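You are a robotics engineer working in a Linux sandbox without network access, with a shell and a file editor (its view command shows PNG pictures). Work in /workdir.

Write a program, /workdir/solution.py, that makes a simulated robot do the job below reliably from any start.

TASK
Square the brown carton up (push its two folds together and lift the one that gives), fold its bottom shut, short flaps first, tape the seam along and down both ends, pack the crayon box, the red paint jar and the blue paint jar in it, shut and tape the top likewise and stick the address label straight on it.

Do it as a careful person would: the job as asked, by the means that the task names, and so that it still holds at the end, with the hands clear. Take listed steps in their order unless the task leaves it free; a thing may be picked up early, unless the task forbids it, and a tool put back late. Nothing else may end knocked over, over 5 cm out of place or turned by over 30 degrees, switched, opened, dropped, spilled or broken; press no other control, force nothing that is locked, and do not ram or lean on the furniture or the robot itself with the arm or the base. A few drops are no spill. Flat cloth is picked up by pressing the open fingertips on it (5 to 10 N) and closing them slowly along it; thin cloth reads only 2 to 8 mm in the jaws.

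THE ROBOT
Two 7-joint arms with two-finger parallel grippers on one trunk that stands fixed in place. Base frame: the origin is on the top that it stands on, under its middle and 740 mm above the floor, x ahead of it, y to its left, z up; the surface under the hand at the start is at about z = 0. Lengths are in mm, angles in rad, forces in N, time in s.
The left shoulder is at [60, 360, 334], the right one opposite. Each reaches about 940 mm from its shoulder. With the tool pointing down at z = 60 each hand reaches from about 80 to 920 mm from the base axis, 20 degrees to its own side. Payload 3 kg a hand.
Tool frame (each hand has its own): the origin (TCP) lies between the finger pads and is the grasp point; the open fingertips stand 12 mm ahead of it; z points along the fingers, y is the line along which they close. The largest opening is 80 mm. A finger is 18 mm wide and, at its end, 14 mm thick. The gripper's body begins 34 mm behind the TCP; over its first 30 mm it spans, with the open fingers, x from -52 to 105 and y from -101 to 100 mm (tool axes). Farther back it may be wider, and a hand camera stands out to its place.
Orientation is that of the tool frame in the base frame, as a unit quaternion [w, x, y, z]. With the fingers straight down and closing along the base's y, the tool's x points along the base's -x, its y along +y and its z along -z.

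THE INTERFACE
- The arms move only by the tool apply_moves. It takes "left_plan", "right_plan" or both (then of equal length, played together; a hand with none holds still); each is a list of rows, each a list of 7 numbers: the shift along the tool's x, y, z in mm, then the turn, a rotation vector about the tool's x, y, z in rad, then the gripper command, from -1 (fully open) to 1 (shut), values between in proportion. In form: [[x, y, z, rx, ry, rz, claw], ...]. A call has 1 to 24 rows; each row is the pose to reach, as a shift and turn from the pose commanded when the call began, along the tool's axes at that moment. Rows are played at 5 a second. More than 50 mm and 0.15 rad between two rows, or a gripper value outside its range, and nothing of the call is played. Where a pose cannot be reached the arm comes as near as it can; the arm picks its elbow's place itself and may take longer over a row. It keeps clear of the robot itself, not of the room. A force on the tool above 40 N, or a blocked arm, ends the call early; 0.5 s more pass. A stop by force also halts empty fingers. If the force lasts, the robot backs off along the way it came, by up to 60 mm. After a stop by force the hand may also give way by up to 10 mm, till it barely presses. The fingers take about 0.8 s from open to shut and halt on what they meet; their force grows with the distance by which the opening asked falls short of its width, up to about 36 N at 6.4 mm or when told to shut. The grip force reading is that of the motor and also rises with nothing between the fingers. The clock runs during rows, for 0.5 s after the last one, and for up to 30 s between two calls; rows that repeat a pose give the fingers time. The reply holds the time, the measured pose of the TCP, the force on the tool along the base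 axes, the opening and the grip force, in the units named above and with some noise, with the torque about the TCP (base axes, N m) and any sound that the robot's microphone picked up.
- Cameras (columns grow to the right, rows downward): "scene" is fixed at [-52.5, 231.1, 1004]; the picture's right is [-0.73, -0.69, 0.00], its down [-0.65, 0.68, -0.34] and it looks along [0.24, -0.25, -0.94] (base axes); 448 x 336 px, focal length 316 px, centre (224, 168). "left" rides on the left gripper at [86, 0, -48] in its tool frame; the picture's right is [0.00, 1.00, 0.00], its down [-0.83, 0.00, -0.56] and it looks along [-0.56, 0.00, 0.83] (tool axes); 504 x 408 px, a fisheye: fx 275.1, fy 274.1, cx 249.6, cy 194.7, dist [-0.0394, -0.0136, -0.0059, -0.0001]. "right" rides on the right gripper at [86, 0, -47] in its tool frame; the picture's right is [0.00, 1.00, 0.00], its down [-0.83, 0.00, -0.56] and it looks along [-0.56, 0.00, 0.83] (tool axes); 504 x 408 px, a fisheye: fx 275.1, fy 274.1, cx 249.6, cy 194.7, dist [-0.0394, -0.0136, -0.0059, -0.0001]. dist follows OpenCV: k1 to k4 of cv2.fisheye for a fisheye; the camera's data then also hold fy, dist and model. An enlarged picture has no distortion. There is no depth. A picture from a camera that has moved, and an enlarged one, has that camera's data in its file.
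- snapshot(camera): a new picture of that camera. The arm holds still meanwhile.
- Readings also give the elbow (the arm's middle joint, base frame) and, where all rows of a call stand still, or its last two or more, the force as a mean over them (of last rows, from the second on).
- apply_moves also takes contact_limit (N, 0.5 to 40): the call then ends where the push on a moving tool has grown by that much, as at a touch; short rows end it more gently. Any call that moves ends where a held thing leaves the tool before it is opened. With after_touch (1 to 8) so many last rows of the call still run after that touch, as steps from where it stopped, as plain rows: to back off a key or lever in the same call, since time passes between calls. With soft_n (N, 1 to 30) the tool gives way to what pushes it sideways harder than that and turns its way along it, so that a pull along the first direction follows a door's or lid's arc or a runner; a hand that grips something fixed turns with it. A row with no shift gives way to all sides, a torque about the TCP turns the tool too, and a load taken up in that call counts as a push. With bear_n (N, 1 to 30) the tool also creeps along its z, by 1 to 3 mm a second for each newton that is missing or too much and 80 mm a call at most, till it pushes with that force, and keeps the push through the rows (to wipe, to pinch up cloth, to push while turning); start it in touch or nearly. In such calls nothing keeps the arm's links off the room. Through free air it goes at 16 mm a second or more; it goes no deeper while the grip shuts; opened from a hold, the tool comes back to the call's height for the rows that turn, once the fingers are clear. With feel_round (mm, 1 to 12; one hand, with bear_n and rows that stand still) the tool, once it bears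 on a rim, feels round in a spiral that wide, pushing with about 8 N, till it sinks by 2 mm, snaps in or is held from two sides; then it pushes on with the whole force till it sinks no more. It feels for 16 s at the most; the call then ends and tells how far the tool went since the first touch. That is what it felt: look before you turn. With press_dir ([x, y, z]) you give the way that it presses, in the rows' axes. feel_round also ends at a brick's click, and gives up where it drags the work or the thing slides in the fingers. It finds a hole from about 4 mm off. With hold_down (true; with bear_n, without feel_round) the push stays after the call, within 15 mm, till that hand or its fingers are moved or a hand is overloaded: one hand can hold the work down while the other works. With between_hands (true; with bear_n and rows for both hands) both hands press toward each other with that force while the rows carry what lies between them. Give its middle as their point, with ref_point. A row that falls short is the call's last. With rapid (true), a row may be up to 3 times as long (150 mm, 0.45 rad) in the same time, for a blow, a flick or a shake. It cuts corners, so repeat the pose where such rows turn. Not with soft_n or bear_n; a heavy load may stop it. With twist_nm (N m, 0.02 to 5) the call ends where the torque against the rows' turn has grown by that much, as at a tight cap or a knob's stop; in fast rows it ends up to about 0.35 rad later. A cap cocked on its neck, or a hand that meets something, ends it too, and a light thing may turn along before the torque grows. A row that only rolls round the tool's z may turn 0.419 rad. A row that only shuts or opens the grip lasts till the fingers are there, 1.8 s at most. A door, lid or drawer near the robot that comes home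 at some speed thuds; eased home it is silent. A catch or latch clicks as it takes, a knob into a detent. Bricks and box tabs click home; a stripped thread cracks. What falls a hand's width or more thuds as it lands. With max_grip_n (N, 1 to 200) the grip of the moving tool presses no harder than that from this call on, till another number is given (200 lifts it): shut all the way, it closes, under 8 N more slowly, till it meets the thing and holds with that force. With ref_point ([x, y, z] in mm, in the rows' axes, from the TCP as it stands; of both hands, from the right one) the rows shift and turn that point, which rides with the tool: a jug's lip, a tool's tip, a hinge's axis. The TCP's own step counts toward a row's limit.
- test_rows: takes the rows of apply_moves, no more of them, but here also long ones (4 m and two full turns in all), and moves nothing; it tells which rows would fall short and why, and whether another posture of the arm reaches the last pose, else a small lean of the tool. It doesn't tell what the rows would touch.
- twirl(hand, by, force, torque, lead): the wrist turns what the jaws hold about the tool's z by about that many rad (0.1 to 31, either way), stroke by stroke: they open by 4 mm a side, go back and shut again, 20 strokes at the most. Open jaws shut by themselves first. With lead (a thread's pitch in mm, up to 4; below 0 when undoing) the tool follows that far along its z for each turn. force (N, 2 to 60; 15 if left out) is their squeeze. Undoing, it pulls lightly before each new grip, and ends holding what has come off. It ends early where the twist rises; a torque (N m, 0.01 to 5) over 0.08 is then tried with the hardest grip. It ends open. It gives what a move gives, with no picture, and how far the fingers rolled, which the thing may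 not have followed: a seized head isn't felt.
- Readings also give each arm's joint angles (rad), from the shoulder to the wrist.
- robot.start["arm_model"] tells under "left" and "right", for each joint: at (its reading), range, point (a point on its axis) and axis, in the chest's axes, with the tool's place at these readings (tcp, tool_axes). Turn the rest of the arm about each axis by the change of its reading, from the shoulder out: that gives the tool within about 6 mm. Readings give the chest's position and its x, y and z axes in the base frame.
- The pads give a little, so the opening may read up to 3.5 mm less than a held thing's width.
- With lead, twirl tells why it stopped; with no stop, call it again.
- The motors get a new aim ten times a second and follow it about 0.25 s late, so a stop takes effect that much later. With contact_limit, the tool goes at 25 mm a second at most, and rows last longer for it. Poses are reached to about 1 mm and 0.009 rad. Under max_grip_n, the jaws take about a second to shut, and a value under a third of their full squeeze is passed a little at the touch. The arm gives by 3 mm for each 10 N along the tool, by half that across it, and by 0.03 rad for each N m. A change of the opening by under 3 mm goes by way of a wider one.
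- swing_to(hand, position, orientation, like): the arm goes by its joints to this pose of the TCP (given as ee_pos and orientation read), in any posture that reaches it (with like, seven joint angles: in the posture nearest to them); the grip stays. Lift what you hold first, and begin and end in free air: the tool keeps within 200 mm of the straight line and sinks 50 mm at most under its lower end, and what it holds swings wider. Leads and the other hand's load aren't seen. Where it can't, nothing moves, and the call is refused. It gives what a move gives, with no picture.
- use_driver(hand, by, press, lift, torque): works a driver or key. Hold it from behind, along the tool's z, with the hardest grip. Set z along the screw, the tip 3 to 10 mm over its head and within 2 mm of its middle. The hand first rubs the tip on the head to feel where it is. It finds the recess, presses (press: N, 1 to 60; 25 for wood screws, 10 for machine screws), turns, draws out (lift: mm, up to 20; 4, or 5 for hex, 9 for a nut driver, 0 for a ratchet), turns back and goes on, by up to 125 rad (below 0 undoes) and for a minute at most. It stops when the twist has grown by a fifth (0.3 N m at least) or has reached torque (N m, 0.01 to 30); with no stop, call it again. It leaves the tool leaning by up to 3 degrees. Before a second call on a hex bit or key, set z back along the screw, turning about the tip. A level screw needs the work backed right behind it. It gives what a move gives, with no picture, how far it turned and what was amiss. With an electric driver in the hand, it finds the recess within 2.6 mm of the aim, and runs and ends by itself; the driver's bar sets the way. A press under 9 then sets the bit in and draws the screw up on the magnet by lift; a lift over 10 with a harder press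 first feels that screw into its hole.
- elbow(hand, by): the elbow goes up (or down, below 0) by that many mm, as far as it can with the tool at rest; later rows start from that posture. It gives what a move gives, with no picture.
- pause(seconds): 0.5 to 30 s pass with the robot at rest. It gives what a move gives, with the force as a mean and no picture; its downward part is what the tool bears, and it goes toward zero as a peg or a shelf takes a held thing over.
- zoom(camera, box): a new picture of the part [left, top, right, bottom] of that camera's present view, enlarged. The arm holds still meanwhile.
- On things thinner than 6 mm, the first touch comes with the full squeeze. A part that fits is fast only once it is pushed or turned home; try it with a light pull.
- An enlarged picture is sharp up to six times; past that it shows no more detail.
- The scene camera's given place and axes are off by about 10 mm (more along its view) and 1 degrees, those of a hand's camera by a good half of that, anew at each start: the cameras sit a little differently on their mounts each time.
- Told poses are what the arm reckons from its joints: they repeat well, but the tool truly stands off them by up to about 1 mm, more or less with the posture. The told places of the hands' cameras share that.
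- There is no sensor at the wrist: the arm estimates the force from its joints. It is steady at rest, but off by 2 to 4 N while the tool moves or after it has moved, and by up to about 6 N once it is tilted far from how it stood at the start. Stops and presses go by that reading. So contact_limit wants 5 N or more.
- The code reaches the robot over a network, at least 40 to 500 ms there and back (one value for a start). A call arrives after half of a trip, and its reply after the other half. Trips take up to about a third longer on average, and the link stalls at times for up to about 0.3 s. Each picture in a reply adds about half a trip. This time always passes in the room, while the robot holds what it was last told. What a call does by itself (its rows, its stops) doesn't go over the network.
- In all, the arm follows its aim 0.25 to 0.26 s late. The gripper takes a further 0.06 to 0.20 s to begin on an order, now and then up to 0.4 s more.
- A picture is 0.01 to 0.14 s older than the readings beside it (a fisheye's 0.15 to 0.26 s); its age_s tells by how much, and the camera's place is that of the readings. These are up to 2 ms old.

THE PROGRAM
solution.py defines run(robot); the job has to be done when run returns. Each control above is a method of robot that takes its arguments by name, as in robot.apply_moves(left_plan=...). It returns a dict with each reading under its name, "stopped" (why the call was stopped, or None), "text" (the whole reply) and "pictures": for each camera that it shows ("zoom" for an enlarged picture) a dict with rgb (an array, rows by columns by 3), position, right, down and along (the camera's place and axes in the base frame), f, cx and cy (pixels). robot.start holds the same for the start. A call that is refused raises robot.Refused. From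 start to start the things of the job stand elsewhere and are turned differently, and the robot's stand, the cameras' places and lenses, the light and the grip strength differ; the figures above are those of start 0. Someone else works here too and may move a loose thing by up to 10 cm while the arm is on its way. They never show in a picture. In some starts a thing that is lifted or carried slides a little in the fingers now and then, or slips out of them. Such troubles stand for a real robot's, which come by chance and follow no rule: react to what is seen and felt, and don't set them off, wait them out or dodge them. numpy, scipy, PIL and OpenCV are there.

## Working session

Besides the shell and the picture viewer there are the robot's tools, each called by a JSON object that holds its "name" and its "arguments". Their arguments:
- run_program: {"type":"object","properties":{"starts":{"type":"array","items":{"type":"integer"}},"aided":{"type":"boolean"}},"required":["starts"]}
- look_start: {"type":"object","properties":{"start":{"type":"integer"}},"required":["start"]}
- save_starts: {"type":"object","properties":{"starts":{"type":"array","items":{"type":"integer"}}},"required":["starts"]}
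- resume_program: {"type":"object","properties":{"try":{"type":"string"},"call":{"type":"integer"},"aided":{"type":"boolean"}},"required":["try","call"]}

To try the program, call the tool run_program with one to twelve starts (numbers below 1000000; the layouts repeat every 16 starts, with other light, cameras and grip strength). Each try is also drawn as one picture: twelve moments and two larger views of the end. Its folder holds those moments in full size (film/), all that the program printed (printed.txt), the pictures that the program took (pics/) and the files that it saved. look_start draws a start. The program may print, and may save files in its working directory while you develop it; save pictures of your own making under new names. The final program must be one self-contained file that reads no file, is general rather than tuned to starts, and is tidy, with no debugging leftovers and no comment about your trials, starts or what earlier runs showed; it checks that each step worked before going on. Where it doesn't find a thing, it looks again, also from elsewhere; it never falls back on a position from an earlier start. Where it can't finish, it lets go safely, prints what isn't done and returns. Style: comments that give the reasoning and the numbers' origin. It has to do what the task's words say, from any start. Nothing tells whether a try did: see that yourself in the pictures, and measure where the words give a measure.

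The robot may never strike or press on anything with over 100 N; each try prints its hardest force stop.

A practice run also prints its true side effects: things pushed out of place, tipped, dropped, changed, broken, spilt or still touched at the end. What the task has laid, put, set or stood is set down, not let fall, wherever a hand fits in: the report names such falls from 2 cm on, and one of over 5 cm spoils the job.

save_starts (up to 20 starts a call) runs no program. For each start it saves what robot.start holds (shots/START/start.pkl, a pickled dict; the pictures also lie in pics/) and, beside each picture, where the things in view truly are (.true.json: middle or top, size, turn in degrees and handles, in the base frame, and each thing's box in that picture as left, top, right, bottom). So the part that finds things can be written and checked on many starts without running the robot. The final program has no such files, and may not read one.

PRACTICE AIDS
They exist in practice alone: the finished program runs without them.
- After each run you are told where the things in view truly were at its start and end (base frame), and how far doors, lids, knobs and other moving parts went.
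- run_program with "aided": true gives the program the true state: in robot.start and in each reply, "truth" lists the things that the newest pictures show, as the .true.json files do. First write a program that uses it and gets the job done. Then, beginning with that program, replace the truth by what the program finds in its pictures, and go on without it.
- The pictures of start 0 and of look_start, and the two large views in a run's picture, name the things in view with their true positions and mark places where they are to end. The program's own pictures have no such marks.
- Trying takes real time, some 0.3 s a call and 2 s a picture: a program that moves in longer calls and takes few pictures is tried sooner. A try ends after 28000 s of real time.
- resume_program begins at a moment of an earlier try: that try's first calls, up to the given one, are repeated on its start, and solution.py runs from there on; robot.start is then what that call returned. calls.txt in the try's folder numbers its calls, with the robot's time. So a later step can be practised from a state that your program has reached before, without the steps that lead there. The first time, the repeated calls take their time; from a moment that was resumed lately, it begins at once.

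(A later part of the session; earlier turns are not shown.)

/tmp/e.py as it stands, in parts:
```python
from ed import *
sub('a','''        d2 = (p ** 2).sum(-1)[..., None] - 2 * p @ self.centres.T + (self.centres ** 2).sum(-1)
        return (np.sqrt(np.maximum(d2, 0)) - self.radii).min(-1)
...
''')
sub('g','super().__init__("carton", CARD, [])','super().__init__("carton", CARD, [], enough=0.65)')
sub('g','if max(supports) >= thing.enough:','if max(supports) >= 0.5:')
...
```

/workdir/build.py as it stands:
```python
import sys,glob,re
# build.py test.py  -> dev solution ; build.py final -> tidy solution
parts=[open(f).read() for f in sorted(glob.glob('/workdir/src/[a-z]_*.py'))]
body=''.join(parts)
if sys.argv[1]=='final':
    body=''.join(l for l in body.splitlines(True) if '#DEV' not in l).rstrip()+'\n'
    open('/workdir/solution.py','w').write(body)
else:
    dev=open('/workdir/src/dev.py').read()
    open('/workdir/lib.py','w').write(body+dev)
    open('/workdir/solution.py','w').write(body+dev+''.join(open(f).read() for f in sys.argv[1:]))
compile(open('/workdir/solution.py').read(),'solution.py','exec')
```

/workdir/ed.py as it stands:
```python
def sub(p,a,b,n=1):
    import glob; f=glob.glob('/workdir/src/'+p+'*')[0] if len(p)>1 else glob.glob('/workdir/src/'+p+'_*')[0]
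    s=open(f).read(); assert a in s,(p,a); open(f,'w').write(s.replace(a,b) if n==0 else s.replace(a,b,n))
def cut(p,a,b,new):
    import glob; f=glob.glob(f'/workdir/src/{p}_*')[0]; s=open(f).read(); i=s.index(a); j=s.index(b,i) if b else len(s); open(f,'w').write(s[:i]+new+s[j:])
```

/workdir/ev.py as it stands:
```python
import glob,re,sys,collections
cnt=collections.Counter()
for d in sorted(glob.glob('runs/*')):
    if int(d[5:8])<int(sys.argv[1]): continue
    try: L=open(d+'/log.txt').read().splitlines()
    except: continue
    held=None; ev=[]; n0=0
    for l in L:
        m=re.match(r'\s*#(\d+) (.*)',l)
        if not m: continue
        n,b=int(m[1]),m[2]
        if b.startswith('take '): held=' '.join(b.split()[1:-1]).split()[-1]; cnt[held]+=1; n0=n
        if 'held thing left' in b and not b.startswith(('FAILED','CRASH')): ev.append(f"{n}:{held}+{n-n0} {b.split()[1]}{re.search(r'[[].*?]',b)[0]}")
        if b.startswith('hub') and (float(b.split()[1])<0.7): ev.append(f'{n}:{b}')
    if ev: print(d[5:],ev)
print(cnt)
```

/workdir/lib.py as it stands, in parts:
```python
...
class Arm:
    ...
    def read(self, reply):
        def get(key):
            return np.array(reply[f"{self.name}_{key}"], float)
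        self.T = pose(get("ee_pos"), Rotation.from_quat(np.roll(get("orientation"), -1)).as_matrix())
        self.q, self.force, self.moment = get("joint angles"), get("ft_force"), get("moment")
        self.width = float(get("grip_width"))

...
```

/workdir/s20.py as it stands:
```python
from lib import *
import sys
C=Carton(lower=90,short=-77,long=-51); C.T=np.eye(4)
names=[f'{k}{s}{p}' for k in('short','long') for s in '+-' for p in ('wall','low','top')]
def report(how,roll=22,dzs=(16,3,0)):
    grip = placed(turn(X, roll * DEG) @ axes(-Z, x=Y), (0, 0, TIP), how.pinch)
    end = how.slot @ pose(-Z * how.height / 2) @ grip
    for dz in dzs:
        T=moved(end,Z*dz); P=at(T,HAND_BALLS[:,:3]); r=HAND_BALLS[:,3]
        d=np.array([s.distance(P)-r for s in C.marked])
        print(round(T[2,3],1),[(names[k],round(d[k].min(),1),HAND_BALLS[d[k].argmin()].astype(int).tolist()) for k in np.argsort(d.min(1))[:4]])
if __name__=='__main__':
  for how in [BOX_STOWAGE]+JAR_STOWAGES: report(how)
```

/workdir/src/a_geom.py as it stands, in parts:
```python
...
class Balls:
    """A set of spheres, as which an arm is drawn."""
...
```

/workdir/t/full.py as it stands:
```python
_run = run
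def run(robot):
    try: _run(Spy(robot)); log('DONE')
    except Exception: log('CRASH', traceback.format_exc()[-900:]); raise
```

```bash
cd /workdir && cat > /tmp/mem.py <<'EOF'
import subprocess,resource,sys,time
t=time.time(); o=subprocess.run(['python3','mock.py',sys.argv[1]],capture_output=True,text=True)
print(o.returncode,[l[:200] for l in (o.stdout+o.stderr).splitlines() if any(k in l for k in ('DONE','CRASH','FAILED','Error'))], resource.getrusage(resource.RUSAGE_CHILDREN).ru_maxrss/1e3,'MB',time.time()-t)
EOF
python3 /tmp/mem.py 11
python3 - <<'EOF'
s=open('/tmp/e.py').read()
i=s.index("sub('g','super().__init__")
s="from ed import *\n"+s[i:].replace("sub('g','super().__init__","sub('e','super().__init__")
exec(s)
EOF
python3 build.py t/full.py && python3 /tmp/mem.py 11;  python3 s20.py | sed 's/np.float64//g' | cut -c1-150
```

```text
0 ['#475 DONE'] 1569.424 MB 89.93318009376526
0 ['#473 DONE'] 181.772 MB 82.58558559417725
64.8 [('short+wall', (9.0), [0, 81, -78, 21]), ('long-wall', (9.1), [-37, 6, -74, 17]), ('long-top', (9.6), [-37, 6, -74, 17]), ('short+top', (10.5), 
51.8 [('long+top', (7.4), [89, 0, -52, 19]), ('long-wall', (8.7), [-37, -6, -74, 17]), ('short+wall', (9.0), [0, 81, -78, 21]), ('short-top', (9.1), [
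48.8 [('long+top', (5.1), [89, 0, -52, 19]), ('short-top', (6.2), [-9, -93, -42, 9]), ('long-wall', (8.7), [-37, -6, -74, 17]), ('short+wall', (9.0), 
69.7 [('long-top', (14.1), [0, -81, -78, 21]), ('long-wall', (14.2), [0, -81, -54, 21]), ('long+top', (18.3), [89, 0, -52, 19]), ('short+top', (19.0),
56.7 [('short+top', (6.3), [-9, 93, -42, 9]), ('long-wall', (6.8), [0, -81, -78, 21]), ('long-top', (6.9), [0, -81, -78, 21]), ('short+wall', (7.9), [
53.7 [('short+top', (3.4), [-9, 93, -42, 9]), ('short+wall', (5.0), [-9, 93, -42, 9]), ('long-wall', (5.6), [0, -81, -78, 21]), ('long-top', (5.8), [0
69.7 [('long+top', (14.1), [0, 81, -78, 21]), ('long+wall', (14.2), [0, 81, -54, 21]), ('long-top', (18.3), [89, 0, -52, 19]), ('short+top', (19.0), [
56.7 [('short+top', (6.3), [-9, -93, -42, 9]), ('long+wall', (6.8), [0, 81, -78, 21]), ('long+top', (6.9), [0, 81, -78, 21]), ('short+wall', (7.9), [-
53.7 [('short+top', (3.4), [-9, -93, -42, 9]), ('short+wall', (5.0), [-9, -93, -42, 9]), ('long+wall', (5.6), [0, 81, -78, 21]), ('long+top', (5.8), [
```

{"name": "run_program", "arguments": {"starts": [116,117,118,119,120,121,122,123,124,125,126,127]}}

```text
start 116: the program ran to its end; ended at 1187 s after 515 calls; force stops 0; side effects: none; picture: runs/059_start116/film.png
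truly, at the start (base frame, mm): crayon box middle [325.0, 256.0, 17.0], turned 179.0 degrees; brown carton inside top [68.0, -165.0, 74.0], turned -90.0 degrees; paint jar middle [364.0, 166.0, 26.0], turned 176.0 degrees; paint jar middle [274.0, 172.0, 26.0], turned 176.0 degrees; address label middle [22.0, 165.0, 75.0], turned -90.0 degrees; carton leaflet middle [510.0, -165.0, 133.0], turned -90.0 degrees; goods board middle [322.0, 214.0, 3.0], turned 176.0 degrees
truly, at the end (base frame, mm): brown carton middle [371.0, -118.0, 50.0], turned -80.0 degrees; brown carton inside top [300.0, -131.0, 8.0], turned -80.0 degrees; address label middle [260.0, -137.0, 100.0], turned -170.0 degrees; purple painting shirt middle [370.0, 541.0, 6.0], its own corners (two of the hem, then the upper outer ends) [[203.0, 310.0, 8.0], [536.0, 310.0, 3.0], [622.0, 655.0, 3.0], [118.0, 655.0, 8.0]], the middle of its top edge [370.0, 744.0, 6.0], 100% lying open; orange painting shirt middle [330.0, 541.0, 2.0], its own corners (two of the hem, then the upper outer ends) [[163.0, 310.0, 2.0], [497.0, 310.0, 2.0], [582.0, 656.0, 2.0], [78.0, 656.0, 3.0]], the middle of its top edge [330.0, 744.0, 2.0], 100% lying open; red tape gun middle [175.0, -538.0, 29.0], turned 10.0 degrees; brown carton right top flap middle [312.0, -196.0, 92.0], turned to 94.2 degrees (shut 90.0, open 0.0); brown carton right wall middle [318.0, -231.0, 50.0], turned to 90.3 degrees (shut 90.0, open 0.0)
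truly, parts that move: brown carton back top flap turns from 90 (shut) to 0 (open) degrees: 0 at the start, -100.1 to 90.7 on the way, 90.4 at the end; brown carton front top flap turns from 90 (shut) to 0 (open) degrees: 0 at the start, -98.6 to 90.7 on the way, 90.6 at the end; brown carton left top flap turns from 90 (shut) to 0 (open) degrees: 0 at the start, -149.2 to 158.2 on the way, 95.9 at the end; brown carton back wall turns from 90 (shut) to 0 (open) degrees: 178 at the start, 45 to 178 on the way, 89.7 at the end; brown carton left wall turns from 90 (shut) to 0 (open) degrees: 2 at the start, 2 to 135 on the way, 90.3 at the end; brown carton back bottom flap turns from 90 (shut) to 0 (open) degrees: 0 at the start, 0 to 90.4 on the way, 89.9 at the end; brown carton front bottom flap turns from 90 (shut) to 0 (open) degrees: 0 at the start, 0 to 90.3 on the way, 89.9 at the end; brown carton left bottom flap turns from 90 (shut) to 0 (open) degrees: 0 at the start, 0 to 150.3 on the way, 89.7 at the end
Trying again, as the crayon box slipped out of the fingers.
Trying again, as the tape gun slipped out of the fingers.
The carton is packed, taped and labelled.

start 117: the program ran to its end; ended at 1022 s after 486 calls; force stops 0; side effects: none; picture: runs/059_start117/film.png
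truly, at the start (base frame, mm): crayon box middle [235.0, 63.0, 17.0], turned -37.0 degrees; brown carton inside top [68.0, -165.0, 74.0], turned -90.0 degrees; paint jar middle [257.0, 158.0, 26.0], turned -40.0 degrees; paint jar middle [325.0, 100.0, 26.0], turned -40.0 degrees; address label middle [22.0, 165.0, 75.0], turned -90.0 degrees; carton leaflet middle [510.0, -165.0, 133.0], turned -90.0 degrees; brown carton back top flap middle [194.0, -305.0, 11.0], turned to 0.0 degrees (shut 90.0, open 0.0); brown carton front top flap middle [194.0, -165.0, 2.0], turned to 0.0 degrees (shut 90.0, open 0.0); brown carton left top flap middle [190.0, -135.0, 8.0], turned to 0.0 degrees (shut 90.0, open 0.0); goods board middle [262.0, 95.0, 3.0], turned -40.0 degrees
truly, at the end (base frame, mm): brown carton middle [382.0, -148.0, 50.0], turned -80.0 degrees; brown carton inside top [312.0, -160.0, 8.0], turned -80.0 degrees; address label middle [276.0, -165.0, 100.0], turned -170.0 degrees; purple painting shirt middle [370.0, 541.0, 6.0], its own corners (two of the hem, then the upper outer ends) [[203.0, 310.0, 8.0], [536.0, 310.0, 3.0], [622.0, 655.0, 3.0], [118.0, 655.0, 8.0]], the middle of its top edge [370.0, 744.0, 6.0], 100% lying open; brown carton right top flap middle [323.0, -225.0, 92.0], turned to 93.8 degrees (shut 90.0, open 0.0); orange painting shirt middle [330.0, 541.0, 2.0], its own corners (two of the hem, then the upper outer ends) [[163.0, 310.0, 2.0], [497.0, 310.0, 2.0], [582.0, 656.0, 2.0], [78.0, 656.0, 3.0]], the middle of its top edge [330.0, 744.0, 2.0], 100% lying open; brown carton right wall middle [329.0, -260.0, 50.0], turned to 90.3 degrees (shut 90.0, open 0.0); red tape gun middle [175.0, -534.0, 29.0], turned 10.0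 degrees; brown carton front top flap middle [347.0, -154.0, 98.0], turned to 90.6 degrees (shut 90.0, open 0.0)
truly, parts that move: brown carton back top flap turns from 90 (shut) to 0 (open) degrees: 0 at the start, -100.3 to 90.7 on the way, 90.4 at the end; brown carton front top flap turns from 90 (shut) to 0 (open) degrees: 0 at the start, -99.1 to 90.6 on the way, 90.6 at the end; brown carton left top flap turns from 90 (shut) to 0 (open) degrees: 0 at the start, -147.9 to 158.2 on the way, 95.9 at the end; brown carton back wall turns from 90 (shut) to 0 (open) degrees: 178 at the start, 45 to 178 on the way, 89.7 at the end; brown carton left wall turns from 90 (shut) to 0 (open) degrees: 2 at the start, 2 to 135 on the way, 90.3 at the end; brown carton back bottom flap turns from 90 (shut) to 0 (open) degrees: 0 at the start, 0 to 90.4 on the way, 89.9 at the end; brown carton front bottom flap turns from 90 (shut) to 0 (open) degrees: 0 at the start, 0 to 90.4 on the way, 89.9 at the end; brown carton left bottom flap turns from 90 (shut) to 0 (open) degrees: 0 at the start, 0 to 149.1 on the way, 89.7 at the end
The carton is packed, taped and labelled.

start 118: the program ran to its end; ended at 1512 s after 689 calls; force stops 5, the hardest at 50 N; side effects: parcel label is still touched; picture: runs/059_start118/film.png
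truly, at the start (base frame, mm): crayon box middle [321.0, 199.0, 17.0], turned 103.0 degrees; brown carton inside top [68.0, -165.0, 74.0], turned -90.0 degrees; paint jar middle [243.0, 140.0, 26.0], turned 100.0 degrees; paint jar middle [228.0, 229.0, 26.0], turned 100.0 degrees; address label middle [22.0, 165.0, 75.0], turned -90.0 degrees; carton leaflet middle [510.0, -165.0, 133.0], turned -90.0 degrees; goods board middle [280.0, 192.0, 3.0], turned 100.0 degrees
truly, at the end (base frame, mm): brown carton middle [693.0, 10.0, 50.0], turned -83.0 degrees; crayon box middle [615.0, -46.0, 18.0], turned -179.0 degrees; brown carton inside top [622.0, 1.0, 8.0], turned -83.0 degrees; paint jar middle [655.0, 14.0, 24.0], turned -55.0 degrees; address label middle [406.0, 450.0, 354.0], turned 0.0 degrees; purple painting shirt middle [370.0, 541.0, 6.0], its own corners (two of the hem, then the upper outer ends) [[203.0, 310.0, 8.0], [536.0, 310.0, 3.0], [621.0, 655.0, 3.0], [118.0, 655.0, 8.0]], the middle of its top edge [370.0, 744.0, 6.0], 100% lying open; orange painting shirt middle [330.0, 541.0, 2.0], its own corners (two of the hem, then the upper outer ends) [[163.0, 310.0, 2.0], [497.0, 310.0, 2.0], [582.0, 656.0, 2.0], [77.0, 656.0, 3.0]], the middle of its top edge [330.0, 744.0, 2.0], 100% lying open
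truly, parts that move: brown carton back top flap turns from 90 (shut) to 0 (open) degrees: 0 at the start, -100.6 to 90.6 on the way, -44.3 at the end; brown carton front top flap turns from 90 (shut) to 0 (open) degrees: 0 at the start, -97.9 to 91.3 on the way, 51 at the end; brown carton left top flap turns from 90 (shut) to 0 (open) degrees: 0 at the start, -149 to 156.7 on the way, 94.8 at the end; brown carton back wall turns from 90 (shut) to 0 (open) degrees: 178 at the start, 45 to 178 on the way, 89.6 at the end; brown carton left wall turns from 90 (shut) to 0 (open) degrees: 2 at the start, 2 to 135 on the way, 90.4 at the end; brown carton back bottom flap turns from 90 (shut) to 0 (open) degrees: 0 at the start, 0 to 90.4 on the way, 89.9 at the end; brown carton front bottom flap turns from 90 (shut) to 0 (open) degrees: 0 at the start, 0 to 90.4 on the way, 89.9 at the end; brown carton left bottom flap turns from 90 (shut) to 0 (open) degrees: 0 at the start, 0 to 150.9 on the way, 89.7 at the end
Trying again, as the tape did not stick all along the seam.
Trying again, as the tape gun slid in the fingers.
Trying again, as a move was stopped (stopped in row 5 (right hand): the arm was blocked (forearm on something outside); the commanded pose is now the measured one).
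Could not tape the top and put the gun back, as a move was stopped (stopped in row 7 (left hand): the force on the tool passed its limit at 40 N (the readings are from after the stop); the commanded pose is now the measured one).
Trying again, as the label is not seen on the carton.
Trying again, as the label is not seen on the carton.
Trying again, as the label is not seen on the carton.
Could not press the label on, as the label is not seen on the carton.
Trying again, as the hands found no way to their work.
Trying again, as the hands found no way to their work.
Trying again, as the hands found no way to their work.
Could not take the carton off the leaflet's place, as the hands found no way to their work.
Trying again, as the leaflet was not found.
Trying again, as the leaflet was not found.
Trying again, as the leaflet was not found.
Could not put the leaflet back, as the leaflet was not found.
Not done: tape the top and put the gun back; press the label on; take the carton off the leaflet's place; put the leaflet back.

start 119: the program ran to its end; ended at 1259 s after 512 calls; force stops 1, the hardest at 40 N; side effects: none; picture: runs/059_start119/film.png
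truly, at the start (base frame, mm): crayon box middle [348.0, 145.0, 17.0], turned 21.0 degrees; brown carton inside top [81.0, -87.0, 74.0], turned -88.0 degrees; paint jar middle [278.0, 213.0, 26.0], turned 18.0 degrees; paint jar middle [364.0, 241.0, 26.0], turned 18.0 degrees; address label middle [27.0, 177.0, 75.0], turned -113.0 degrees; carton leaflet middle [492.0, -173.0, 133.0], turned -92.0 degrees; purple painting shirt middle [370.0, 541.0, 6.0], its own corners (two of the hem, then the upper outer ends) [[203.0, 310.0, 8.0], [536.0, 310.0, 3.0], [621.0, 655.0, 3.0], [118.0, 655.0, 8.0]], the middle of its top edge [370.0, 744.0, 6.0], 100% lying open; orange painting shirt middle [330.0, 541.0, 2.0], its own corners (two of the hem, then the upper outer ends) [[163.0, 310.0, 2.0], [497.0, 310.0, 2.0], [582.0, 656.0, 2.0], [77.0, 656.0, 3.0]], the middle of its top edge [330.0, 744.0, 2.0], 100% lying open; goods board middle [335.0, 185.0, 3.0], turned 18.0 degrees
truly, at the end (base frame, mm): brown carton middle [352.0, -117.0, 50.0], turned -79.0 degrees; brown carton inside top [281.0, -131.0, 8.0], turned -79.0 degrees; address label middle [243.0, -134.0, 100.0], turned -169.0 degrees; purple painting shirt middle [370.0, 541.0, 6.0], its own corners (two of the hem, then the upper outer ends) [[203.0, 310.0, 8.0], [536.0, 310.0, 3.0], [621.0, 655.0, 3.0], [118.0, 655.0, 8.0]], the middle of its top edge [370.0, 744.0, 6.0], 100% lying open; orange painting shirt middle [330.0, 541.0, 2.0], its own corners (two of the hem, then the upper outer ends) [[163.0, 310.0, 2.0], [497.0, 310.0, 2.0], [582.0, 656.0, 2.0], [77.0, 656.0, 3.0]], the middle of its top edge [330.0, 744.0, 2.0], 100% lying open; brown carton right top flap middle [294.0,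 -195.0, 92.0], turned to 93.6 degrees (shut 90.0, open 0.0); red tape gun middle [155.0, -544.0, 29.0], turned 20.0 degrees; brown carton right wall middle [300.0, -230.0, 50.0], turned to 90.5 degrees (shut 90.0, open 0.0); carton leaflet middle [489.0, -175.0, 133.0], turned -92.0 degrees
truly, parts that move: brown carton left top flap turns from 90 (shut) to 0 (open) degrees: 0 at the start, -147.1 to 158.1 on the way, 95.8 at the end; brown carton back wall turns from 90 (shut) to 0 (open) degrees: 178 at the start, 45 to 178 on the way, 89.5 at the end; brown carton left wall turns from 90 (shut) to 0 (open) degrees: 2 at the start, 2 to 135 on the way, 90.5 at the end; brown carton back bottom flap turns from 90 (shut) to 0 (open) degrees: 0 at the start, 0 to 90.4 on the way, 89.9 at the end; brown carton front bottom flap turns from 90 (shut) to 0 (open) degrees: 0 at the start, 0 to 90.4 on the way, 90 at the end; brown carton left bottom flap turns from 90 (shut) to 0 (open) degrees: 0 at the start, 0 to 152.5 on the way, 89.7 at the end; brown carton back top flap turns from 90 (shut) to 0 (open) degrees: 0 at the start, -101 to 90.7 on the way, 90.4 at the end; brown carton front top flap turns from 90 (shut) to 0 (open) degrees: 0 at the start, -99.4 to 90.6 on the way, 90.5 at the end
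The carton is packed, taped and labelled.

start 120: the program ran to its end; ended at 1018 s after 479 calls; force stops 0; side effects: none; picture: runs/059_start120/film.png
truly, at the start (base frame, mm): crayon box middle [263.0, 108.0, 17.0], turned 88.0 degrees; brown carton inside top [68.0, -165.0, 74.0], turned -90.0 degrees; paint jar middle [173.0, 70.0, 26.0], turned 85.0 degrees; paint jar middle [180.0, 160.0, 26.0], turned 85.0 degrees; address label middle [22.0, 165.0, 75.0], turned -90.0 degrees; carton leaflet middle [510.0, -165.0, 133.0], turned -90.0 degrees; brown carton back top flap middle [194.0, -305.0, 11.0], turned to 0.0 degrees (shut 90.0, open 0.0); red tape gun middle [170.0, -515.0, 29.0], turned 10.0 degrees; brown carton front top flap middle [194.0, -165.0, 2.0], turned to 0.0 degrees (shut 90.0, open 0.0)
truly, at the end (base frame, mm): brown carton middle [370.0, -118.0, 50.0], turned -80.0 degrees; brown carton inside top [300.0, -130.0, 8.0], turned -80.0 degrees; address label middle [263.0, -136.0, 100.0], turned -170.0 degrees; purple painting shirt middle [370.0, 541.0, 6.0], its own corners (two of the hem, then the upper outer ends) [[203.0, 310.0, 8.0], [536.0, 310.0, 3.0], [621.0, 655.0, 3.0], [118.0, 655.0, 8.0]], the middle of its top edge [370.0, 744.0, 6.0], 100% lying open; orange painting shirt middle [330.0, 541.0, 2.0], its own corners (two of the hem, then the upper outer ends) [[163.0, 310.0, 2.0], [497.0, 310.0, 2.0], [582.0, 656.0, 2.0], [77.0, 656.0, 3.0]], the middle of its top edge [330.0, 744.0, 2.0], 100% lying open; red tape gun middle [176.0, -534.0, 29.0], turned 10.0 degrees; brown carton right top flap middle [311.0, -196.0, 92.0], turned to 94.3 degrees (shut 90.0, open 0.0); brown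 carton right wall middle [317.0, -231.0, 50.0], turned to 89.9 degrees (shut 90.0, open 0.0)
truly, parts that move: brown carton back top flap turns from 90 (shut) to 0 (open) degrees: 0 at the start, -99.7 to 90.6 on the way, 90.4 at the end; brown carton front top flap turns from 90 (shut) to 0 (open) degrees: 0 at the start, -99.8 to 90.6 on the way, 90.6 at the end; brown carton left top flap turns from 90 (shut) to 0 (open) degrees: 0 at the start, -146 to 153.8 on the way, 93.4 at the end; brown carton back wall turns from 90 (shut) to 0 (open) degrees: 178 at the start, 45 to 178 on the way, 90.1 at the end; brown carton left wall turns from 90 (shut) to 0 (open) degrees: 2 at the start, 2 to 135 on the way, 89.9 at the end; brown carton back bottom flap turns from 90 (shut) to 0 (open) degrees: 0 at the start, 0 to 90.4 on the way, 89.9 at the end; brown carton front bottom flap turns from 90 (shut) to 0 (open) degrees: 0 at the start, 0 to 90.4 on the way, 90 at the end; brown carton left bottom flap turns from 90 (shut) to 0 (open) degrees: 0 at the start, 0 to 149 on the way, 89.7 at the end
The carton is packed, taped and labelled.

start 121: the program ran to its end; ended at 1046 s after 472 calls; force stops 0; side effects: none; picture: runs/059_start121/film.png
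truly, at the start (base frame, mm): crayon box middle [299.0, 187.0, 17.0], turned 170.0 degrees; brown carton inside top [31.0, -180.0, 74.0], turned -87.0 degrees; paint jar middle [324.0, 92.0, 26.0], turned 167.0 degrees; paint jar middle [236.0, 112.0, 26.0], turned 167.0 degrees; address label middle [22.0, 148.0, 75.0], turned -81.0 degrees; carton leaflet middle [512.0, -187.0, 133.0], turned -96.0 degrees; red tape gun middle [175.0, -527.0, 29.0], turned 16.0 degrees; goods board middle [289.0, 146.0, 3.0], turned 167.0 degrees; brown carton back top flap middle [163.0, -315.0, 11.0], turned to 0.0 degrees (shut 90.0, open 0.0)
truly, at the end (base frame, mm): brown carton middle [370.0, -118.0, 50.0], turned -80.0 degrees; brown carton inside top [300.0, -130.0, 8.0], turned -80.0 degrees; address label middle [261.0, -134.0, 100.0], turned -170.0 degrees; purple painting shirt middle [370.0, 541.0, 6.0], its own corners (two of the hem, then the upper outer ends) [[203.0, 310.0, 8.0], [536.0, 310.0, 3.0], [621.0, 655.0, 3.0], [118.0, 655.0, 8.0]], the middle of its top edge [370.0, 744.0, 6.0], 100% lying open; orange painting shirt middle [330.0, 541.0, 2.0], its own corners (two of the hem, then the upper outer ends) [[163.0, 310.0, 2.0], [497.0, 310.0, 2.0], [582.0, 656.0, 2.0], [77.0, 656.0, 3.0]], the middle of its top edge [330.0, 744.0, 2.0], 100% lying open; red tape gun middle [176.0, -529.0, 29.0], turned 15.0 degrees; brown carton right top flap middle [311.0, -195.0, 93.0], turned to 92.1 degrees (shut 90.0, open 0.0); brown carton right wall middle [317.0, -230.0, 50.0], turned to 89.9 degrees (shut 90.0, open 0.0); carton leaflet middle [510.0, -186.0, 133.0], turned -96.0 degrees
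truly, parts that move: brown carton back top flap turns from 90 (shut) to 0 (open) degrees: 0 at the start, -99.1 to 90.5 on the way, 90.3 at the end; brown carton front top flap turns from 90 (shut) to 0 (open) degrees: 0 at the start, -99.7 to 90.6 on the way, 90.5 at the end; brown carton left top flap turns from 90 (shut) to 0 (open) degrees: 0 at the start, -148.4 to 157.9 on the way, 95.7 at the end; brown carton back wall turns from 90 (shut) to 0 (open) degrees: 178 at the start, 45 to 178 on the way, 90.1 at the end; brown carton left wall turns from 90 (shut) to 0 (open) degrees: 2 at the start, 2 to 135 on the way, 89.9 at the end; brown carton back bottom flap turns from 90 (shut) to 0 (open) degrees: 0 at the start, 0 to 90.4 on the way, 89.9 at the end; brown carton right top flap turns from 90 (shut) to 0 (open) degrees: -0 at the start, -144 to 151.8 on the way, 92.1 at the end; brown carton left bottom flap turns from 90 (shut) to 0 (open) degrees: 0 at the start, 0 to 146.4 on the way, 89.7 at the end
The carton is packed, taped and labelled.

start 122: the program ran to its end; ended at 1114 s after 545 calls; force stops 0; side effects: none; picture: runs/059_start122/film.png
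truly, at the start (base frame, mm): crayon box middle [214.0, 38.0, 17.0], turned -86.0 degrees; paint jar middle [300.0, 84.0, 26.0], turned -89.0 degrees; paint jar middle [301.0, -6.0, 26.0], turned -89.0 degrees; address label middle [7.0, 149.0, 75.0], turned -105.0 degrees; carton leaflet middle [514.0, -176.0, 133.0], turned -97.0 degrees; goods board middle [256.0, 38.0, 3.0], turned -89.0 degrees; red tape gun middle [172.0, -545.0, 29.0], turned 16.0 degrees; brown carton left top flap middle [170.0, -146.0, 8.0], turned to 0.0 degrees (shut 90.0, open 0.0); brown carton front top flap middle [176.0, -176.0, 2.0], turned to 0.0 degrees (shut 90.0, open 0.0); brown carton right top flap middle [182.0, -346.0, 4.0], turned to -0.0 degrees (shut 90.0, open 0.0); brown carton back top flap middle [184.0, -316.0, 11.0], turned to 0.0 degrees (shut 90.0, open 0.0)
truly, at the end (base frame, mm): brown carton middle [372.0, -178.0, 50.0], turned -80.0 degrees; brown carton inside top [301.0, -191.0, 8.0], turned -80.0 degrees; address label middle [265.0, -194.0, 100.0], turned -169.0 degrees; brown carton right top flap middle [313.0, -255.0, 93.0], turned to 92.7 degrees (shut 90.0, open 0.0); purple painting shirt middle [370.0, 541.0, 6.0], its own corners (two of the hem, then the upper outer ends) [[203.0, 310.0, 8.0], [536.0, 310.0, 3.0], [621.0, 655.0, 3.0], [118.0, 655.0, 8.0]], the middle of its top edge [370.0, 744.0, 6.0], 100% lying open; brown carton right wall middle [319.0, -290.0, 50.0], turned to 90.6 degrees (shut 90.0, open 0.0); orange painting shirt middle [330.0, 541.0, 2.0], its own corners (two of the hem, then the upper outer ends) [[163.0, 310.0, 2.0], [497.0, 310.0, 2.0], [582.0, 656.0, 2.0], [77.0, 656.0, 3.0]], the middle of its top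 edge [330.0, 744.0, 2.0], 100% lying open; brown carton front top flap middle [337.0, -184.0, 98.0], turned to 90.4 degrees (shut 90.0, open 0.0); red tape gun middle [172.0, -547.0, 29.0], turned 15.0 degrees; brown carton back top flap middle [265.0, -196.0, 98.0], turned to 90.4 degrees (shut 90.0, open 0.0)
truly, parts that move: brown carton left top flap turns from 90 (shut) to 0 (open) degrees: 0 at the start, -147.3 to 158.8 on the way, 96.3 at the end; brown carton front top flap turns from 90 (shut) to 0 (open) degrees: 0 at the start, -98.2 to 90.5 on the way, 90.4 at the end; brown carton right top flap turns from 90 (shut) to 0 (open) degrees: -0 at the start, -143 to 152.9 on the way, 92.7 at the end; brown carton back top flap turns from 90 (shut) to 0 (open) degrees: 0 at the start, -100.6 to 90.6 on the way, 90.4 at the end; brown carton back wall turns from 90 (shut) to 0 (open) degrees: 178 at the start, 45 to 178 on the way, 89.4 at the end; brown carton left wall turns from 90 (shut) to 0 (open) degrees: 2 at the start, 2 to 135 on the way, 90.6 at the end; brown carton back bottom flap turns from 90 (shut) to 0 (open) degrees: 0 at the start, 0 to 90.3 on the way, 89.9 at the end; brown carton left bottom flap turns from 90 (shut) to 0 (open) degrees: 0 at the start, 0 to 150 on the way, 89.7 at the end
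Trying again, as the tape did not stick all along the seam.
The carton is packed, taped and labelled.

start 123: the program ran to its end; ended at 1089 s after 494 calls; force stops 0; side effects: none; picture: runs/059_start123/film.png
truly, at the start (base frame, mm): crayon box middle [376.0, 143.0, 17.0], turned 12.0 degrees; brown carton inside top [119.0, -104.0, 74.0], turned -89.0 degrees; paint jar middle [318.0, 222.0, 26.0], turned 9.0 degrees; paint jar middle [407.0, 235.0, 26.0], turned 9.0 degrees; address label middle [-2.0, 175.0, 75.0], turned -91.0 degrees; carton leaflet middle [506.0, -164.0, 133.0], turned -82.0 degrees; goods board middle [369.0, 184.0, 3.0], turned 9.0 degrees; purple painting shirt middle [370.0, 541.0, 6.0], its own corners (two of the hem, then the upper outer ends) [[203.0, 310.0, 8.0], [536.0, 310.0, 3.0], [622.0, 655.0, 3.0], [118.0, 655.0, 8.0]], the middle of its top edge [370.0, 744.0, 6.0], 100% lying open
truly, at the end (base frame, mm): brown carton middle [291.0, 54.0, 50.0], turned -28.0 degrees; brown carton inside top [258.0, -9.0, 8.0], turned -28.0 degrees; address label middle [237.0, -40.0, 100.0], turned -117.0 degrees; purple painting shirt middle [370.0, 541.0, 6.0], its own corners (two of the hem, then the upper outer ends) [[203.0, 310.0, 8.0], [536.0, 310.0, 3.0], [622.0, 655.0, 3.0], [118.0, 655.0, 8.0]], the middle of its top edge [370.0, 744.0, 6.0], 100% lying open; orange painting shirt middle [330.0, 541.0, 2.0], its own corners (two of the hem, then the upper outer ends) [[163.0, 310.0, 2.0], [497.0, 310.0, 2.0], [582.0, 656.0, 2.0], [78.0, 656.0, 3.0]], the middle of its top edge [330.0, 744.0, 2.0], 100% lying open; red tape gun middle [168.0, -552.0, 29.0], turned -2.0 degrees
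truly, parts that move: brown carton back top flap turns from 90 (shut) to 0 (open) degrees: 0 at the start, -100.6 to 90.7 on the way, 90.5 at the end; brown carton front top flap turns from 90 (shut) to 0 (open) degrees: 0 at the start, -101 to 90.7 on the way, 90.6 at the end; brown carton left top flap turns from 90 (shut) to 0 (open) degrees: 0 at the start, -148.7 to 157.5 on the way, 95.5 at the end; brown carton back wall turns from 90 (shut) to 0 (open) degrees: 178 at the start, 45 to 178 on the way, 89.8 at the end; brown carton back bottom flap turns from 90 (shut) to 0 (open) degrees: 0 at the start, 0 to 90.4 on the way, 89.9 at the end; brown carton left wall turns from 90 (shut) to 0 (open) degrees: 2 at the start, 2 to 135 on the way, 90.2 at the end; brown carton front bottom flap turns from 90 (shut) to 0 (open) degrees: 0 at the start, 0 to 90.4 on the way, 90 at the end; brown carton left bottom flap turns from 90 (shut) to 0 (open) degrees: 0 at the start, 0 to 151.4 on the way, 89.7 at the end
Trying again, as the right hand found no way to [ 184. -628.  132.].
The carton is packed, taped and labelled.

start 124: the program ran to its end; ended at 1016 s after 476 calls; force stops 0; side effects: none; picture: runs/059_start124/film.png
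truly, at the start (base frame, mm): crayon box middle [311.0, -17.0, 17.0], turned 4.0 degrees; brown carton inside top [68.0, -165.0, 74.0], turned -90.0 degrees; paint jar middle [264.0, 69.0, 26.0], turned 1.0 degrees; paint jar middle [354.0, 71.0, 26.0], turned 1.0 degrees; address label middle [22.0, 165.0, 75.0], turned -90.0 degrees; carton leaflet middle [510.0, -165.0, 133.0], turned -90.0 degrees; brown carton back top flap middle [194.0, -305.0, 11.0], turned to 0.0 degrees (shut 90.0, open 0.0); brown carton right top flap middle [191.0, -335.0, 4.0], turned to -0.0 degrees (shut 90.0, open 0.0); red tape gun middle [170.0, -515.0, 29.0], turned 10.0 degrees; goods board middle [310.0, 25.0, 3.0], turned 1.0 degrees; brown carton front top flap middle [194.0, -165.0, 2.0], turned to 0.0 degrees (shut 90.0, open 0.0); brown carton back wall middle [111.0, -305.0, 11.0], turned to 178.0 degrees (shut 90.0, open 0.0); brown carton left top flap middle [190.0, -135.0, 8.0], turned to 0.0 degrees (shut 90.0, open 0.0); brown carton left wall middle [111.0, -135.0, 8.0], turned to 2.0 degrees (shut 90.0, open 0.0)
truly, at the end (base frame, mm): brown carton middle [371.0, -178.0, 50.0], turned -79.0 degrees; brown carton inside top [301.0, -192.0, 8.0], turned -79.0 degrees; address label middle [265.0, -196.0, 100.0], turned -168.0 degrees; brown carton right top flap middle [313.0, -255.0, 92.0], turned to 92.8 degrees (shut 90.0, open 0.0); purple painting shirt middle [370.0, 541.0, 6.0], its own corners (two of the hem, then the upper outer ends) [[203.0, 310.0, 8.0], [536.0, 310.0, 3.0], [621.0, 655.0, 3.0], [118.0, 655.0, 8.0]], the middle of its top edge [370.0, 744.0, 6.0], 100% lying open; brown carton right wall middle [319.0, -291.0, 50.0], turned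 to 91.0 degrees (shut 90.0, open 0.0); orange painting shirt middle [330.0, 541.0, 2.0], its own corners (two of the hem, then the upper outer ends) [[163.0, 310.0, 2.0], [497.0, 310.0, 2.0], [582.0, 656.0, 2.0], [77.0, 656.0, 3.0]], the middle of its top edge [330.0, 744.0, 2.0], 100% lying open; red tape gun middle [176.0, -537.0, 29.0], turned 10.0 degrees; brown carton front top flap middle [336.0, -185.0, 98.0], turned to 90.5 degrees (shut 90.0, open 0.0); brown carton back top flap middle [265.0, -196.0, 98.0], turned to 90.5 degrees (shut 90.0, open 0.0)
truly, parts that move: brown carton back top flap turns from 90 (shut) to 0 (open) degrees: 0 at the start, -100.6 to 90.7 on the way, 90.5 at the end; brown carton right top flap turns from 90 (shut) to 0 (open) degrees: -0 at the start, -142.2 to 153.1 on the way, 92.8 at the end; brown carton front top flap turns from 90 (shut) to 0 (open) degrees: 0 at the start, -99.1 to 90.6 on the way, 90.5 at the end; brown carton back wall turns from 90 (shut) to 0 (open) degrees: 178 at the start, 45 to 178 on the way, 89 at the end; brown carton left top flap turns from 90 (shut) to 0 (open) degrees: 0 at the start, -149.8 to 159.6 on the way, 96.8 at the end; brown carton left wall turns from 90 (shut) to 0 (open) degrees: 2 at the start, 2 to 135 on the way, 91 at the end; brown carton back bottom flap turns from 90 (shut) to 0 (open) degrees: 0 at the start, 0 to 90.4 on the way, 90 at the end; brown carton front bottom flap turns from 90 (shut) to 0 (open) degrees: 0 at the start, 0 to 90.4 on the way, 90 at the end
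The carton is packed, taped and labelled.

start 125: the program ran to its end; ended at 1014 s after 474 calls; force stops 0; side effects: none; picture: runs/059_start125/film.png
truly, at the start (base frame, mm): crayon box middle [308.0, 177.0, 17.0], turned -179.0 degrees; brown carton inside top [85.0, -130.0, 74.0], turned -95.0 degrees; paint jar middle [350.0, 89.0, 26.0], turned 178.0 degrees; paint jar middle [260.0, 92.0, 26.0], turned 178.0 degrees; address label middle [41.0, 169.0, 75.0], turned -84.0 degrees; carton leaflet middle [499.0, -191.0, 133.0], turned -95.0 degrees; goods board middle [306.0, 135.0, 3.0], turned 178.0 degrees; purple painting shirt middle [370.0, 541.0, 6.0], its own corners (two of the hem, then the upper outer ends) [[203.0, 310.0, 8.0], [536.0, 310.0, 3.0], [622.0, 655.0, 3.0], [118.0, 655.0, 8.0]], the middle of its top edge [370.0, 744.0, 6.0], 100% lying open
truly, at the end (base frame, mm): brown carton middle [360.0, -118.0, 50.0], turned -79.0 degrees; brown carton inside top [289.0, -131.0, 8.0], turned -79.0 degrees; address label middle [253.0, -134.0, 100.0], turned -169.0 degrees; purple painting shirt middle [370.0, 541.0, 6.0], its own corners (two of the hem, then the upper outer ends) [[203.0, 310.0, 8.0], [536.0, 310.0, 3.0], [622.0, 655.0, 3.0], [118.0, 655.0, 8.0]], the middle of its top edge [370.0, 744.0, 6.0], 100% lying open; orange painting shirt middle [330.0, 541.0, 2.0], its own corners (two of the hem, then the upper outer ends) [[163.0, 310.0, 2.0], [497.0, 310.0, 2.0], [582.0, 656.0, 2.0], [78.0, 656.0, 3.0]], the middle of its top edge [330.0, 744.0, 2.0], 100% lying open; brown carton right top flap middle [301.0, -196.0, 91.0], turned to 94.4 degrees (shut 90.0, open 0.0); brown carton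 right wall middle [308.0, -231.0, 50.0], turned to 90.4 degrees (shut 90.0, open 0.0); carton leaflet middle [495.0, -190.0, 133.0], turned -94.0 degrees; red tape gun middle [133.0, -536.0, 29.0], turned 8.0 degrees
truly, parts that move: brown carton back top flap turns from 90 (shut) to 0 (open) degrees: 0 at the start, -100.1 to 90.6 on the way, 90.4 at the end; brown carton front top flap turns from 90 (shut) to 0 (open) degrees: 0 at the start, -100.3 to 90.7 on the way, 90.6 at the end; brown carton left top flap turns from 90 (shut) to 0 (open) degrees: 0 at the start, -148 to 156.4 on the way, 94.8 at the end; brown carton back wall turns from 90 (shut) to 0 (open) degrees: 178 at the start, 45 to 178 on the way, 89.6 at the end; brown carton left wall turns from 90 (shut) to 0 (open) degrees: 2 at the start, 2 to 135 on the way, 90.4 at the end; brown carton back bottom flap turns from 90 (shut) to 0 (open) degrees: 0 at the start, 0 to 90.4 on the way, 90 at the end; brown carton front bottom flap turns from 90 (shut) to 0 (open) degrees: 0 at the start, 0 to 90.4 on the way, 90 at the end; brown carton left bottom flap turns from 90 (shut) to 0 (open) degrees: 0 at the start, 0 to 148.9 on the way, 89.7 at the end
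The carton is packed, taped and labelled.

start 126: the program ran to its end; ended at 1053 s after 483 calls; force stops 0; side effects: none; picture: runs/059_start126/film.png
truly, at the start (base frame, mm): crayon box middle [337.0, 247.0, 17.0], turned -176.0 degrees; paint jar middle [384.0, 161.0, 26.0], turned -179.0 degrees; paint jar middle [294.0, 159.0, 26.0], turned -179.0 degrees; address label middle [22.0, 165.0, 75.0], turned -90.0 degrees; carton leaflet middle [510.0, -165.0, 133.0], turned -90.0 degrees; goods board middle [338.0, 205.0, 3.0], turned -179.0 degrees; brown carton front top flap middle [194.0, -165.0, 2.0], turned to 0.0 degrees (shut 90.0, open 0.0); brown carton left top flap middle [190.0, -135.0, 8.0], turned to 0.0 degrees (shut 90.0, open 0.0); brown carton back top flap middle [194.0, -305.0, 11.0], turned to 0.0 degrees (shut 90.0, open 0.0); brown carton right top flap middle [191.0, -335.0, 4.0], turned to -0.0 degrees (shut 90.0, open 0.0)
truly, at the end (base frame, mm): brown carton middle [371.0, -117.0, 50.0], turned -80.0 degrees; brown carton inside top [301.0, -129.0, 8.0], turned -80.0 degrees; address label middle [262.0, -132.0, 100.0], turned -170.0 degrees; purple painting shirt middle [370.0, 541.0, 6.0], its own corners (two of the hem, then the upper outer ends) [[203.0, 310.0, 8.0], [536.0, 310.0, 3.0], [621.0, 655.0, 3.0], [118.0, 655.0, 8.0]], the middle of its top edge [370.0, 744.0, 6.0], 100% lying open; orange painting shirt middle [330.0, 541.0, 2.0], its own corners (two of the hem, then the upper outer ends) [[163.0, 310.0, 2.0], [497.0, 310.0, 2.0], [582.0, 656.0, 2.0], [77.0, 656.0, 3.0]], the middle of its top edge [330.0, 744.0, 2.0], 100% lying open; red tape gun middle [174.0, -537.0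, 29.0], turned 10.0 degrees; brown carton right top flap middle [312.0, -195.0, 92.0], turned to 94.0 degrees (shut 90.0, open 0.0); brown carton right wall middle [318.0, -230.0, 50.0], turned to 89.4 degrees (shut 90.0, open 0.0)
truly, parts that move: brown carton front top flap turns from 90 (shut) to 0 (open) degrees: 0 at the start, -100.3 to 90.7 on the way, 90.6 at the end; brown carton left top flap turns from 90 (shut) to 0 (open) degrees: 0 at the start, -147.6 to 156.8 on the way, 95.1 at the end; brown carton back top flap turns from 90 (shut) to 0 (open) degrees: 0 at the start, -101.1 to 90.6 on the way, 90.4 at the end; brown carton right top flap turns from 90 (shut) to 0 (open) degrees: -0 at the start, -143.8 to 155 on the way, 94 at the end; brown carton back wall turns from 90 (shut) to 0 (open) degrees: 178 at the start, 45 to 178 on the way, 90.6 at the end; brown carton left wall turns from 90 (shut) to 0 (open) degrees: 2 at the start, 2 to 135 on the way, 89.4 at the end; brown carton back bottom flap turns from 90 (shut) to 0 (open) degrees: 0 at the start, 0 to 90.4 on the way, 89.9 at the end; brown carton front bottom flap turns from 90 (shut) to 0 (open) degrees: 0 at the start, 0 to 90.4 on the way, 90 at the end
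The carton is packed, taped and labelled.

start 127: the program ran to its end; ended at 1034 s after 473 calls; force stops 0; side effects: none; picture: runs/059_start127/film.png
truly, at the start (base frame, mm): crayon box middle [265.0, 70.0, 17.0], turned 95.0 degrees; brown carton inside top [68.0, -165.0, 74.0], turned -90.0 degrees; paint jar middle [180.0, 21.0, 26.0], turned 92.0 degrees; paint jar middle [176.0, 111.0, 26.0], turned 92.0 degrees; address label middle [22.0, 165.0, 75.0], turned -90.0 degrees; carton leaflet middle [510.0, -165.0, 133.0], turned -90.0 degrees; red tape gun middle [170.0, -515.0, 29.0], turned 10.0 degrees
truly, at the end (base frame, mm): brown carton middle [370.0, -148.0, 50.0], turned -80.0 degrees; brown carton inside top [299.0, -161.0, 8.0], turned -80.0 degrees; address label middle [262.0, -165.0, 100.0], turned -170.0 degrees; purple painting shirt middle [370.0, 541.0, 6.0], its own corners (two of the hem, then the upper outer ends) [[203.0, 310.0, 8.0], [536.0, 310.0, 3.0], [621.0, 655.0, 3.0], [118.0, 655.0, 8.0]], the middle of its top edge [370.0, 744.0, 6.0], 100% lying open; orange painting shirt middle [330.0, 541.0, 2.0], its own corners (two of the hem, then the upper outer ends) [[163.0, 310.0, 2.0], [497.0, 310.0, 2.0], [582.0, 656.0, 2.0], [77.0, 656.0, 3.0]], the middle of its top edge [330.0, 744.0, 2.0], 100% lying open; brown carton right top flap middle [311.0, -226.0, 91.0], turned to 94.5 degrees (shut 90.0, open 0.0); brown carton right wall middle [318.0, -261.0, 50.0], turned to 90.1 degrees (shut 90.0, open 0.0); red tape gun middle [176.0, -537.0, 29.0], turned 10.0 degrees; brown carton front top flap middle [335.0, -154.0, 98.0], turned to 90.6 degrees (shut 90.0, open 0.0)
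truly, parts that move: brown carton back top flap turns from 90 (shut) to 0 (open) degrees: 0 at the start, -101.4 to 90.7 on the way, 90.5 at the end; brown carton right top flap turns from 90 (shut) to 0 (open) degrees: -0 at the start, -145.5 to 155 on the way, 94.5 at the end; brown carton front top flap turns from 90 (shut) to 0 (open) degrees: 0 at the start, -98.7 to 90.7 on the way, 90.6 at the end; brown carton left top flap turns from 90 (shut) to 0 (open) degrees: 0 at the start, -146.9 to 157.8 on the way, 95.6 at the end; brown carton back wall turns from 90 (shut) to 0 (open) degrees: 178 at the start, 45 to 178 on the way, 89.9 at the end; brown carton left wall turns from 90 (shut) to 0 (open) degrees: 2 at the start, 2 to 135 on the way, 90.1 at the end; brown carton back bottom flap turns from 90 (shut) to 0 (open) degrees: 0 at the start, 0 to 90.4 on the way, 90 at the end; brown carton front bottom flap turns from 90 (shut) to 0 (open) degrees: 0 at the start, 0 to 90.4 on the way, 90 at the end
The carton is packed, taped and labelled.
```

```bash
cd /workdir && cp -r src src_059
for s in 116 119 122 123; do python3 lg.py 059_start$s 0 2>&1 | grep -v -E "refused|hanging|DONE| label [0-9]" | cut -c1-200; done;  python3 lg.py 059_start118 0 0 560 | grep -v refused | cut -c1-200
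```

```text
== runs/059_start116
246 s8 rows left t 599.1 [397.4 -144.6 198.9] err [-31.4 118.1 0.15] 0.12 F [1.10 -1.90 -1.70] w 0.00 q [0.70 0.36 0.16 1.98 0.69 0.93 0.56] row 17 (left hand): the held thing left the tool
247 s8 lost? 0.00
248 s8 FAILED the crayon box slipped out of the fingers pack > move > move_both > follow > check_hold
251 s8 spot crayon box 16 sup 0.00 [429.1 -156.5] -70.5 moved 13.6
251 s8 spot crayon box 130 sup 0.95 [378.8 -6.87] -72.9 moved 144.6
259 s8 spot carton 16 sup 0.35 [443.8 -243.5] 106.1 moved 17.5
259 s8 spot carton 130 sup 0.91 [446.5 -252.5] 106.1 moved 26.6
289 s10 spot carton 16 sup 0.61 [446.7 -253.8] 106.2 moved 2.37
398 s13 swing right [328.4 -479.3 95.2] q [-2.11 0.45 1.09 2.80 -2.33 -0.06 -1.76] off 0.09 stopped (right hand): the held thing left the tool
399 s13 lost? 0.00
400 s13 FAILED the tape gun slipped out of the fingers return_gun > put_gun > travel > go_to > <genexpr> > swing > check_hold
403 s13 spot tape gun 16 sup 0.09 [382.9 -459.0] -8.51 moved 13.7
403 s13 spot tape gun 130 sup 0.85 [499.7 -478.7] -13.3 moved 132.2
447 s14 swing left [-194.0 224.5 872.2] q [0.97 1.07 2.86 2.33 -2.48 1.92 -0.18] off 2.52 None
451 s14 swing left [250.5 -89.5 556.0] q [-0.07 1.26 2.27 2.42 -2.24 2.24 0.57] off 0.39 None
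== runs/059_start119
71 s2 rows right t 173.8 [469.8 -437.8 14.4] err [-0.08 0.15 6.89] 0.00 F [0.50 -0.20 1.50] w 49.6 q [-0.52 0.43 0.29 2.53 0.63 0.32 0.74] row 8 (right hand): the force on the tool passed its limit at
299 s10 spot carton 16 sup 0.59 [447.0 -230.5] 108.6 moved 4.47
416 s14 swing left [297.7 -25.9 705.5] q [-1.04 1.12 2.34 2.29 1.10 0.55 1.44] off 0.43 None
417 s14 swing left [97.7 26.6 584.8] q [-1.15 0.93 2.31 2.44 0.97 1.46 1.15] off 0.41 None
434 s14 swing left [-250.9 167.0 677.0] q [1.55 -0.51 0.94 2.61 -2.71 2.47 0.24] off 0.51 None
== runs/059_start122
168 s5 sound (False True True True True)
189 s5 FAILED the tape did not stick all along the seam tape
== runs/059_start123
231 s7 spot carton 16 sup 0.68 [444.5 -228.2] 108.4 moved 2.30
258 s9 spot carton 16 sup 0.68 [441.8 -226.0] 108.8 moved 1.50
272 s10 spot carton 16 sup 0.55 [444.2 -230.2] 108.6 moved 4.93
381 s13 FAILED the right hand found no way to [ 184. -628.  132.] return_gun > put_gun > travel
== runs/059_start118
390 s13 sound (False False False False False)
393 s13 swing right [459.4 7.40 267.4] q [1.73 0.03 -0.92 2.27 -0.44 0.78 1.07] off 0.76 stopped (right hand): the force on the tool passed its limit at 47 N (the readings are from after the stop)
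403 s13 spot tape gun 16 sup 0.40 [157.9 -545.1] 8.40 moved 18.6
412 s13 spot carton 30 sup 0.02 [488.8 -111.4] 94.6 moved 47.8
412 s13 FAILED the tape did not stick all along the seam tape
422 s13 spot tape gun 16 sup 0.38 [152.9 -545.3] 7.81 moved 5.01
426 s13 hub 0.08 [-6.00 0.00 6.75]
430 s13 swing right [237.4 -783.7 297.7] q [0.25 -0.92 -1.16 2.46 1.93 -0.54 -0.59] off 0.10 stopped (right hand): the force on the tool passed its limit at 46 N (the readings are from after the stop)
431 s13 swing right [235.8 -805.1 311.6] q [0.28 -0.98 -1.16 2.46 1.78 -0.56 -0.54] off 0.73 stopped (right hand): the force on the tool passed its limit at 50 N (the readings are from after the stop)
432 s13 swing right [243.4 -837.7 336.1] q [0.31 -0.99 -1.17 2.44 1.56 -0.55 -0.45] off 0.66 stopped (right hand): the force on the tool passed its limit at 45 N (the readings are from after the stop)
441 s13 spot carton 16 sup 0.04 [446.8 -164.7] 103.4 moved 20.2
441 s13 spot carton 130 sup 0.04 [567.0 -252.5] 93.5 moved 151.0
444 s13 spot carton 200 sup 0.25 [652.0 -41.2] -174.0 moved 221.4
447 s13 spot carton 200 sup 0.91 [628.0 -2.00] 93.7 moved 224.1
453 s13 hub 0.03 [-9.00 0.00 -14.0]
453 s13 FAILED the tape gun slid in the fingers tape > lay_tape
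464 s13 TEXT the right forearm leant on something, up to 35 N
464 s13 rows right t 1012.0 [280.6 -600.0 116.3] err [68.7 -24.0 38.8] 0.02 F [1.10 0.10 0.70] w 22.0 q [0.68 -0.69 -1.66 2.62 2.44 -0.30 -0.60] row 5 (right hand): the arm was blocked (forearm on som
464 s13 FAILED a move was stopped (row 5 (right hand): the arm was blocked (forearm on something outside) tape > lay_tape > put_gun > move > move_both
472 s13 spot tape gun 16 sup 0.12 [256.1 -554.8] 7.81 moved 7.73
472 s13 spot tape gun 130 sup 0.81 [336.8 -536.7] 8.98 moved 87.8
500 s13 choices left 124 (-131 room0@(0, 16)/3)
501 s13 rows left t 1088.4 [639.8 56.4 141.7] err [-45.1 -2.99 -3.60] 1.10 F [-3.70 0.70 -1.30] w 40.6 q [-0.05 0.65 0.52 1.77 0.06 0.84 -1.60] row 7 (left hand): the force on the tool passed its limi
501 s13 FAILED a move was stopped (row 7 (left hand): the force on the tool passed its limit at 40 N (the readings are from after the stop) tape > lay_tape > move > move_both
540 s14 hanging 0.68 [4.00 -0.75 0.00] 0.67
```

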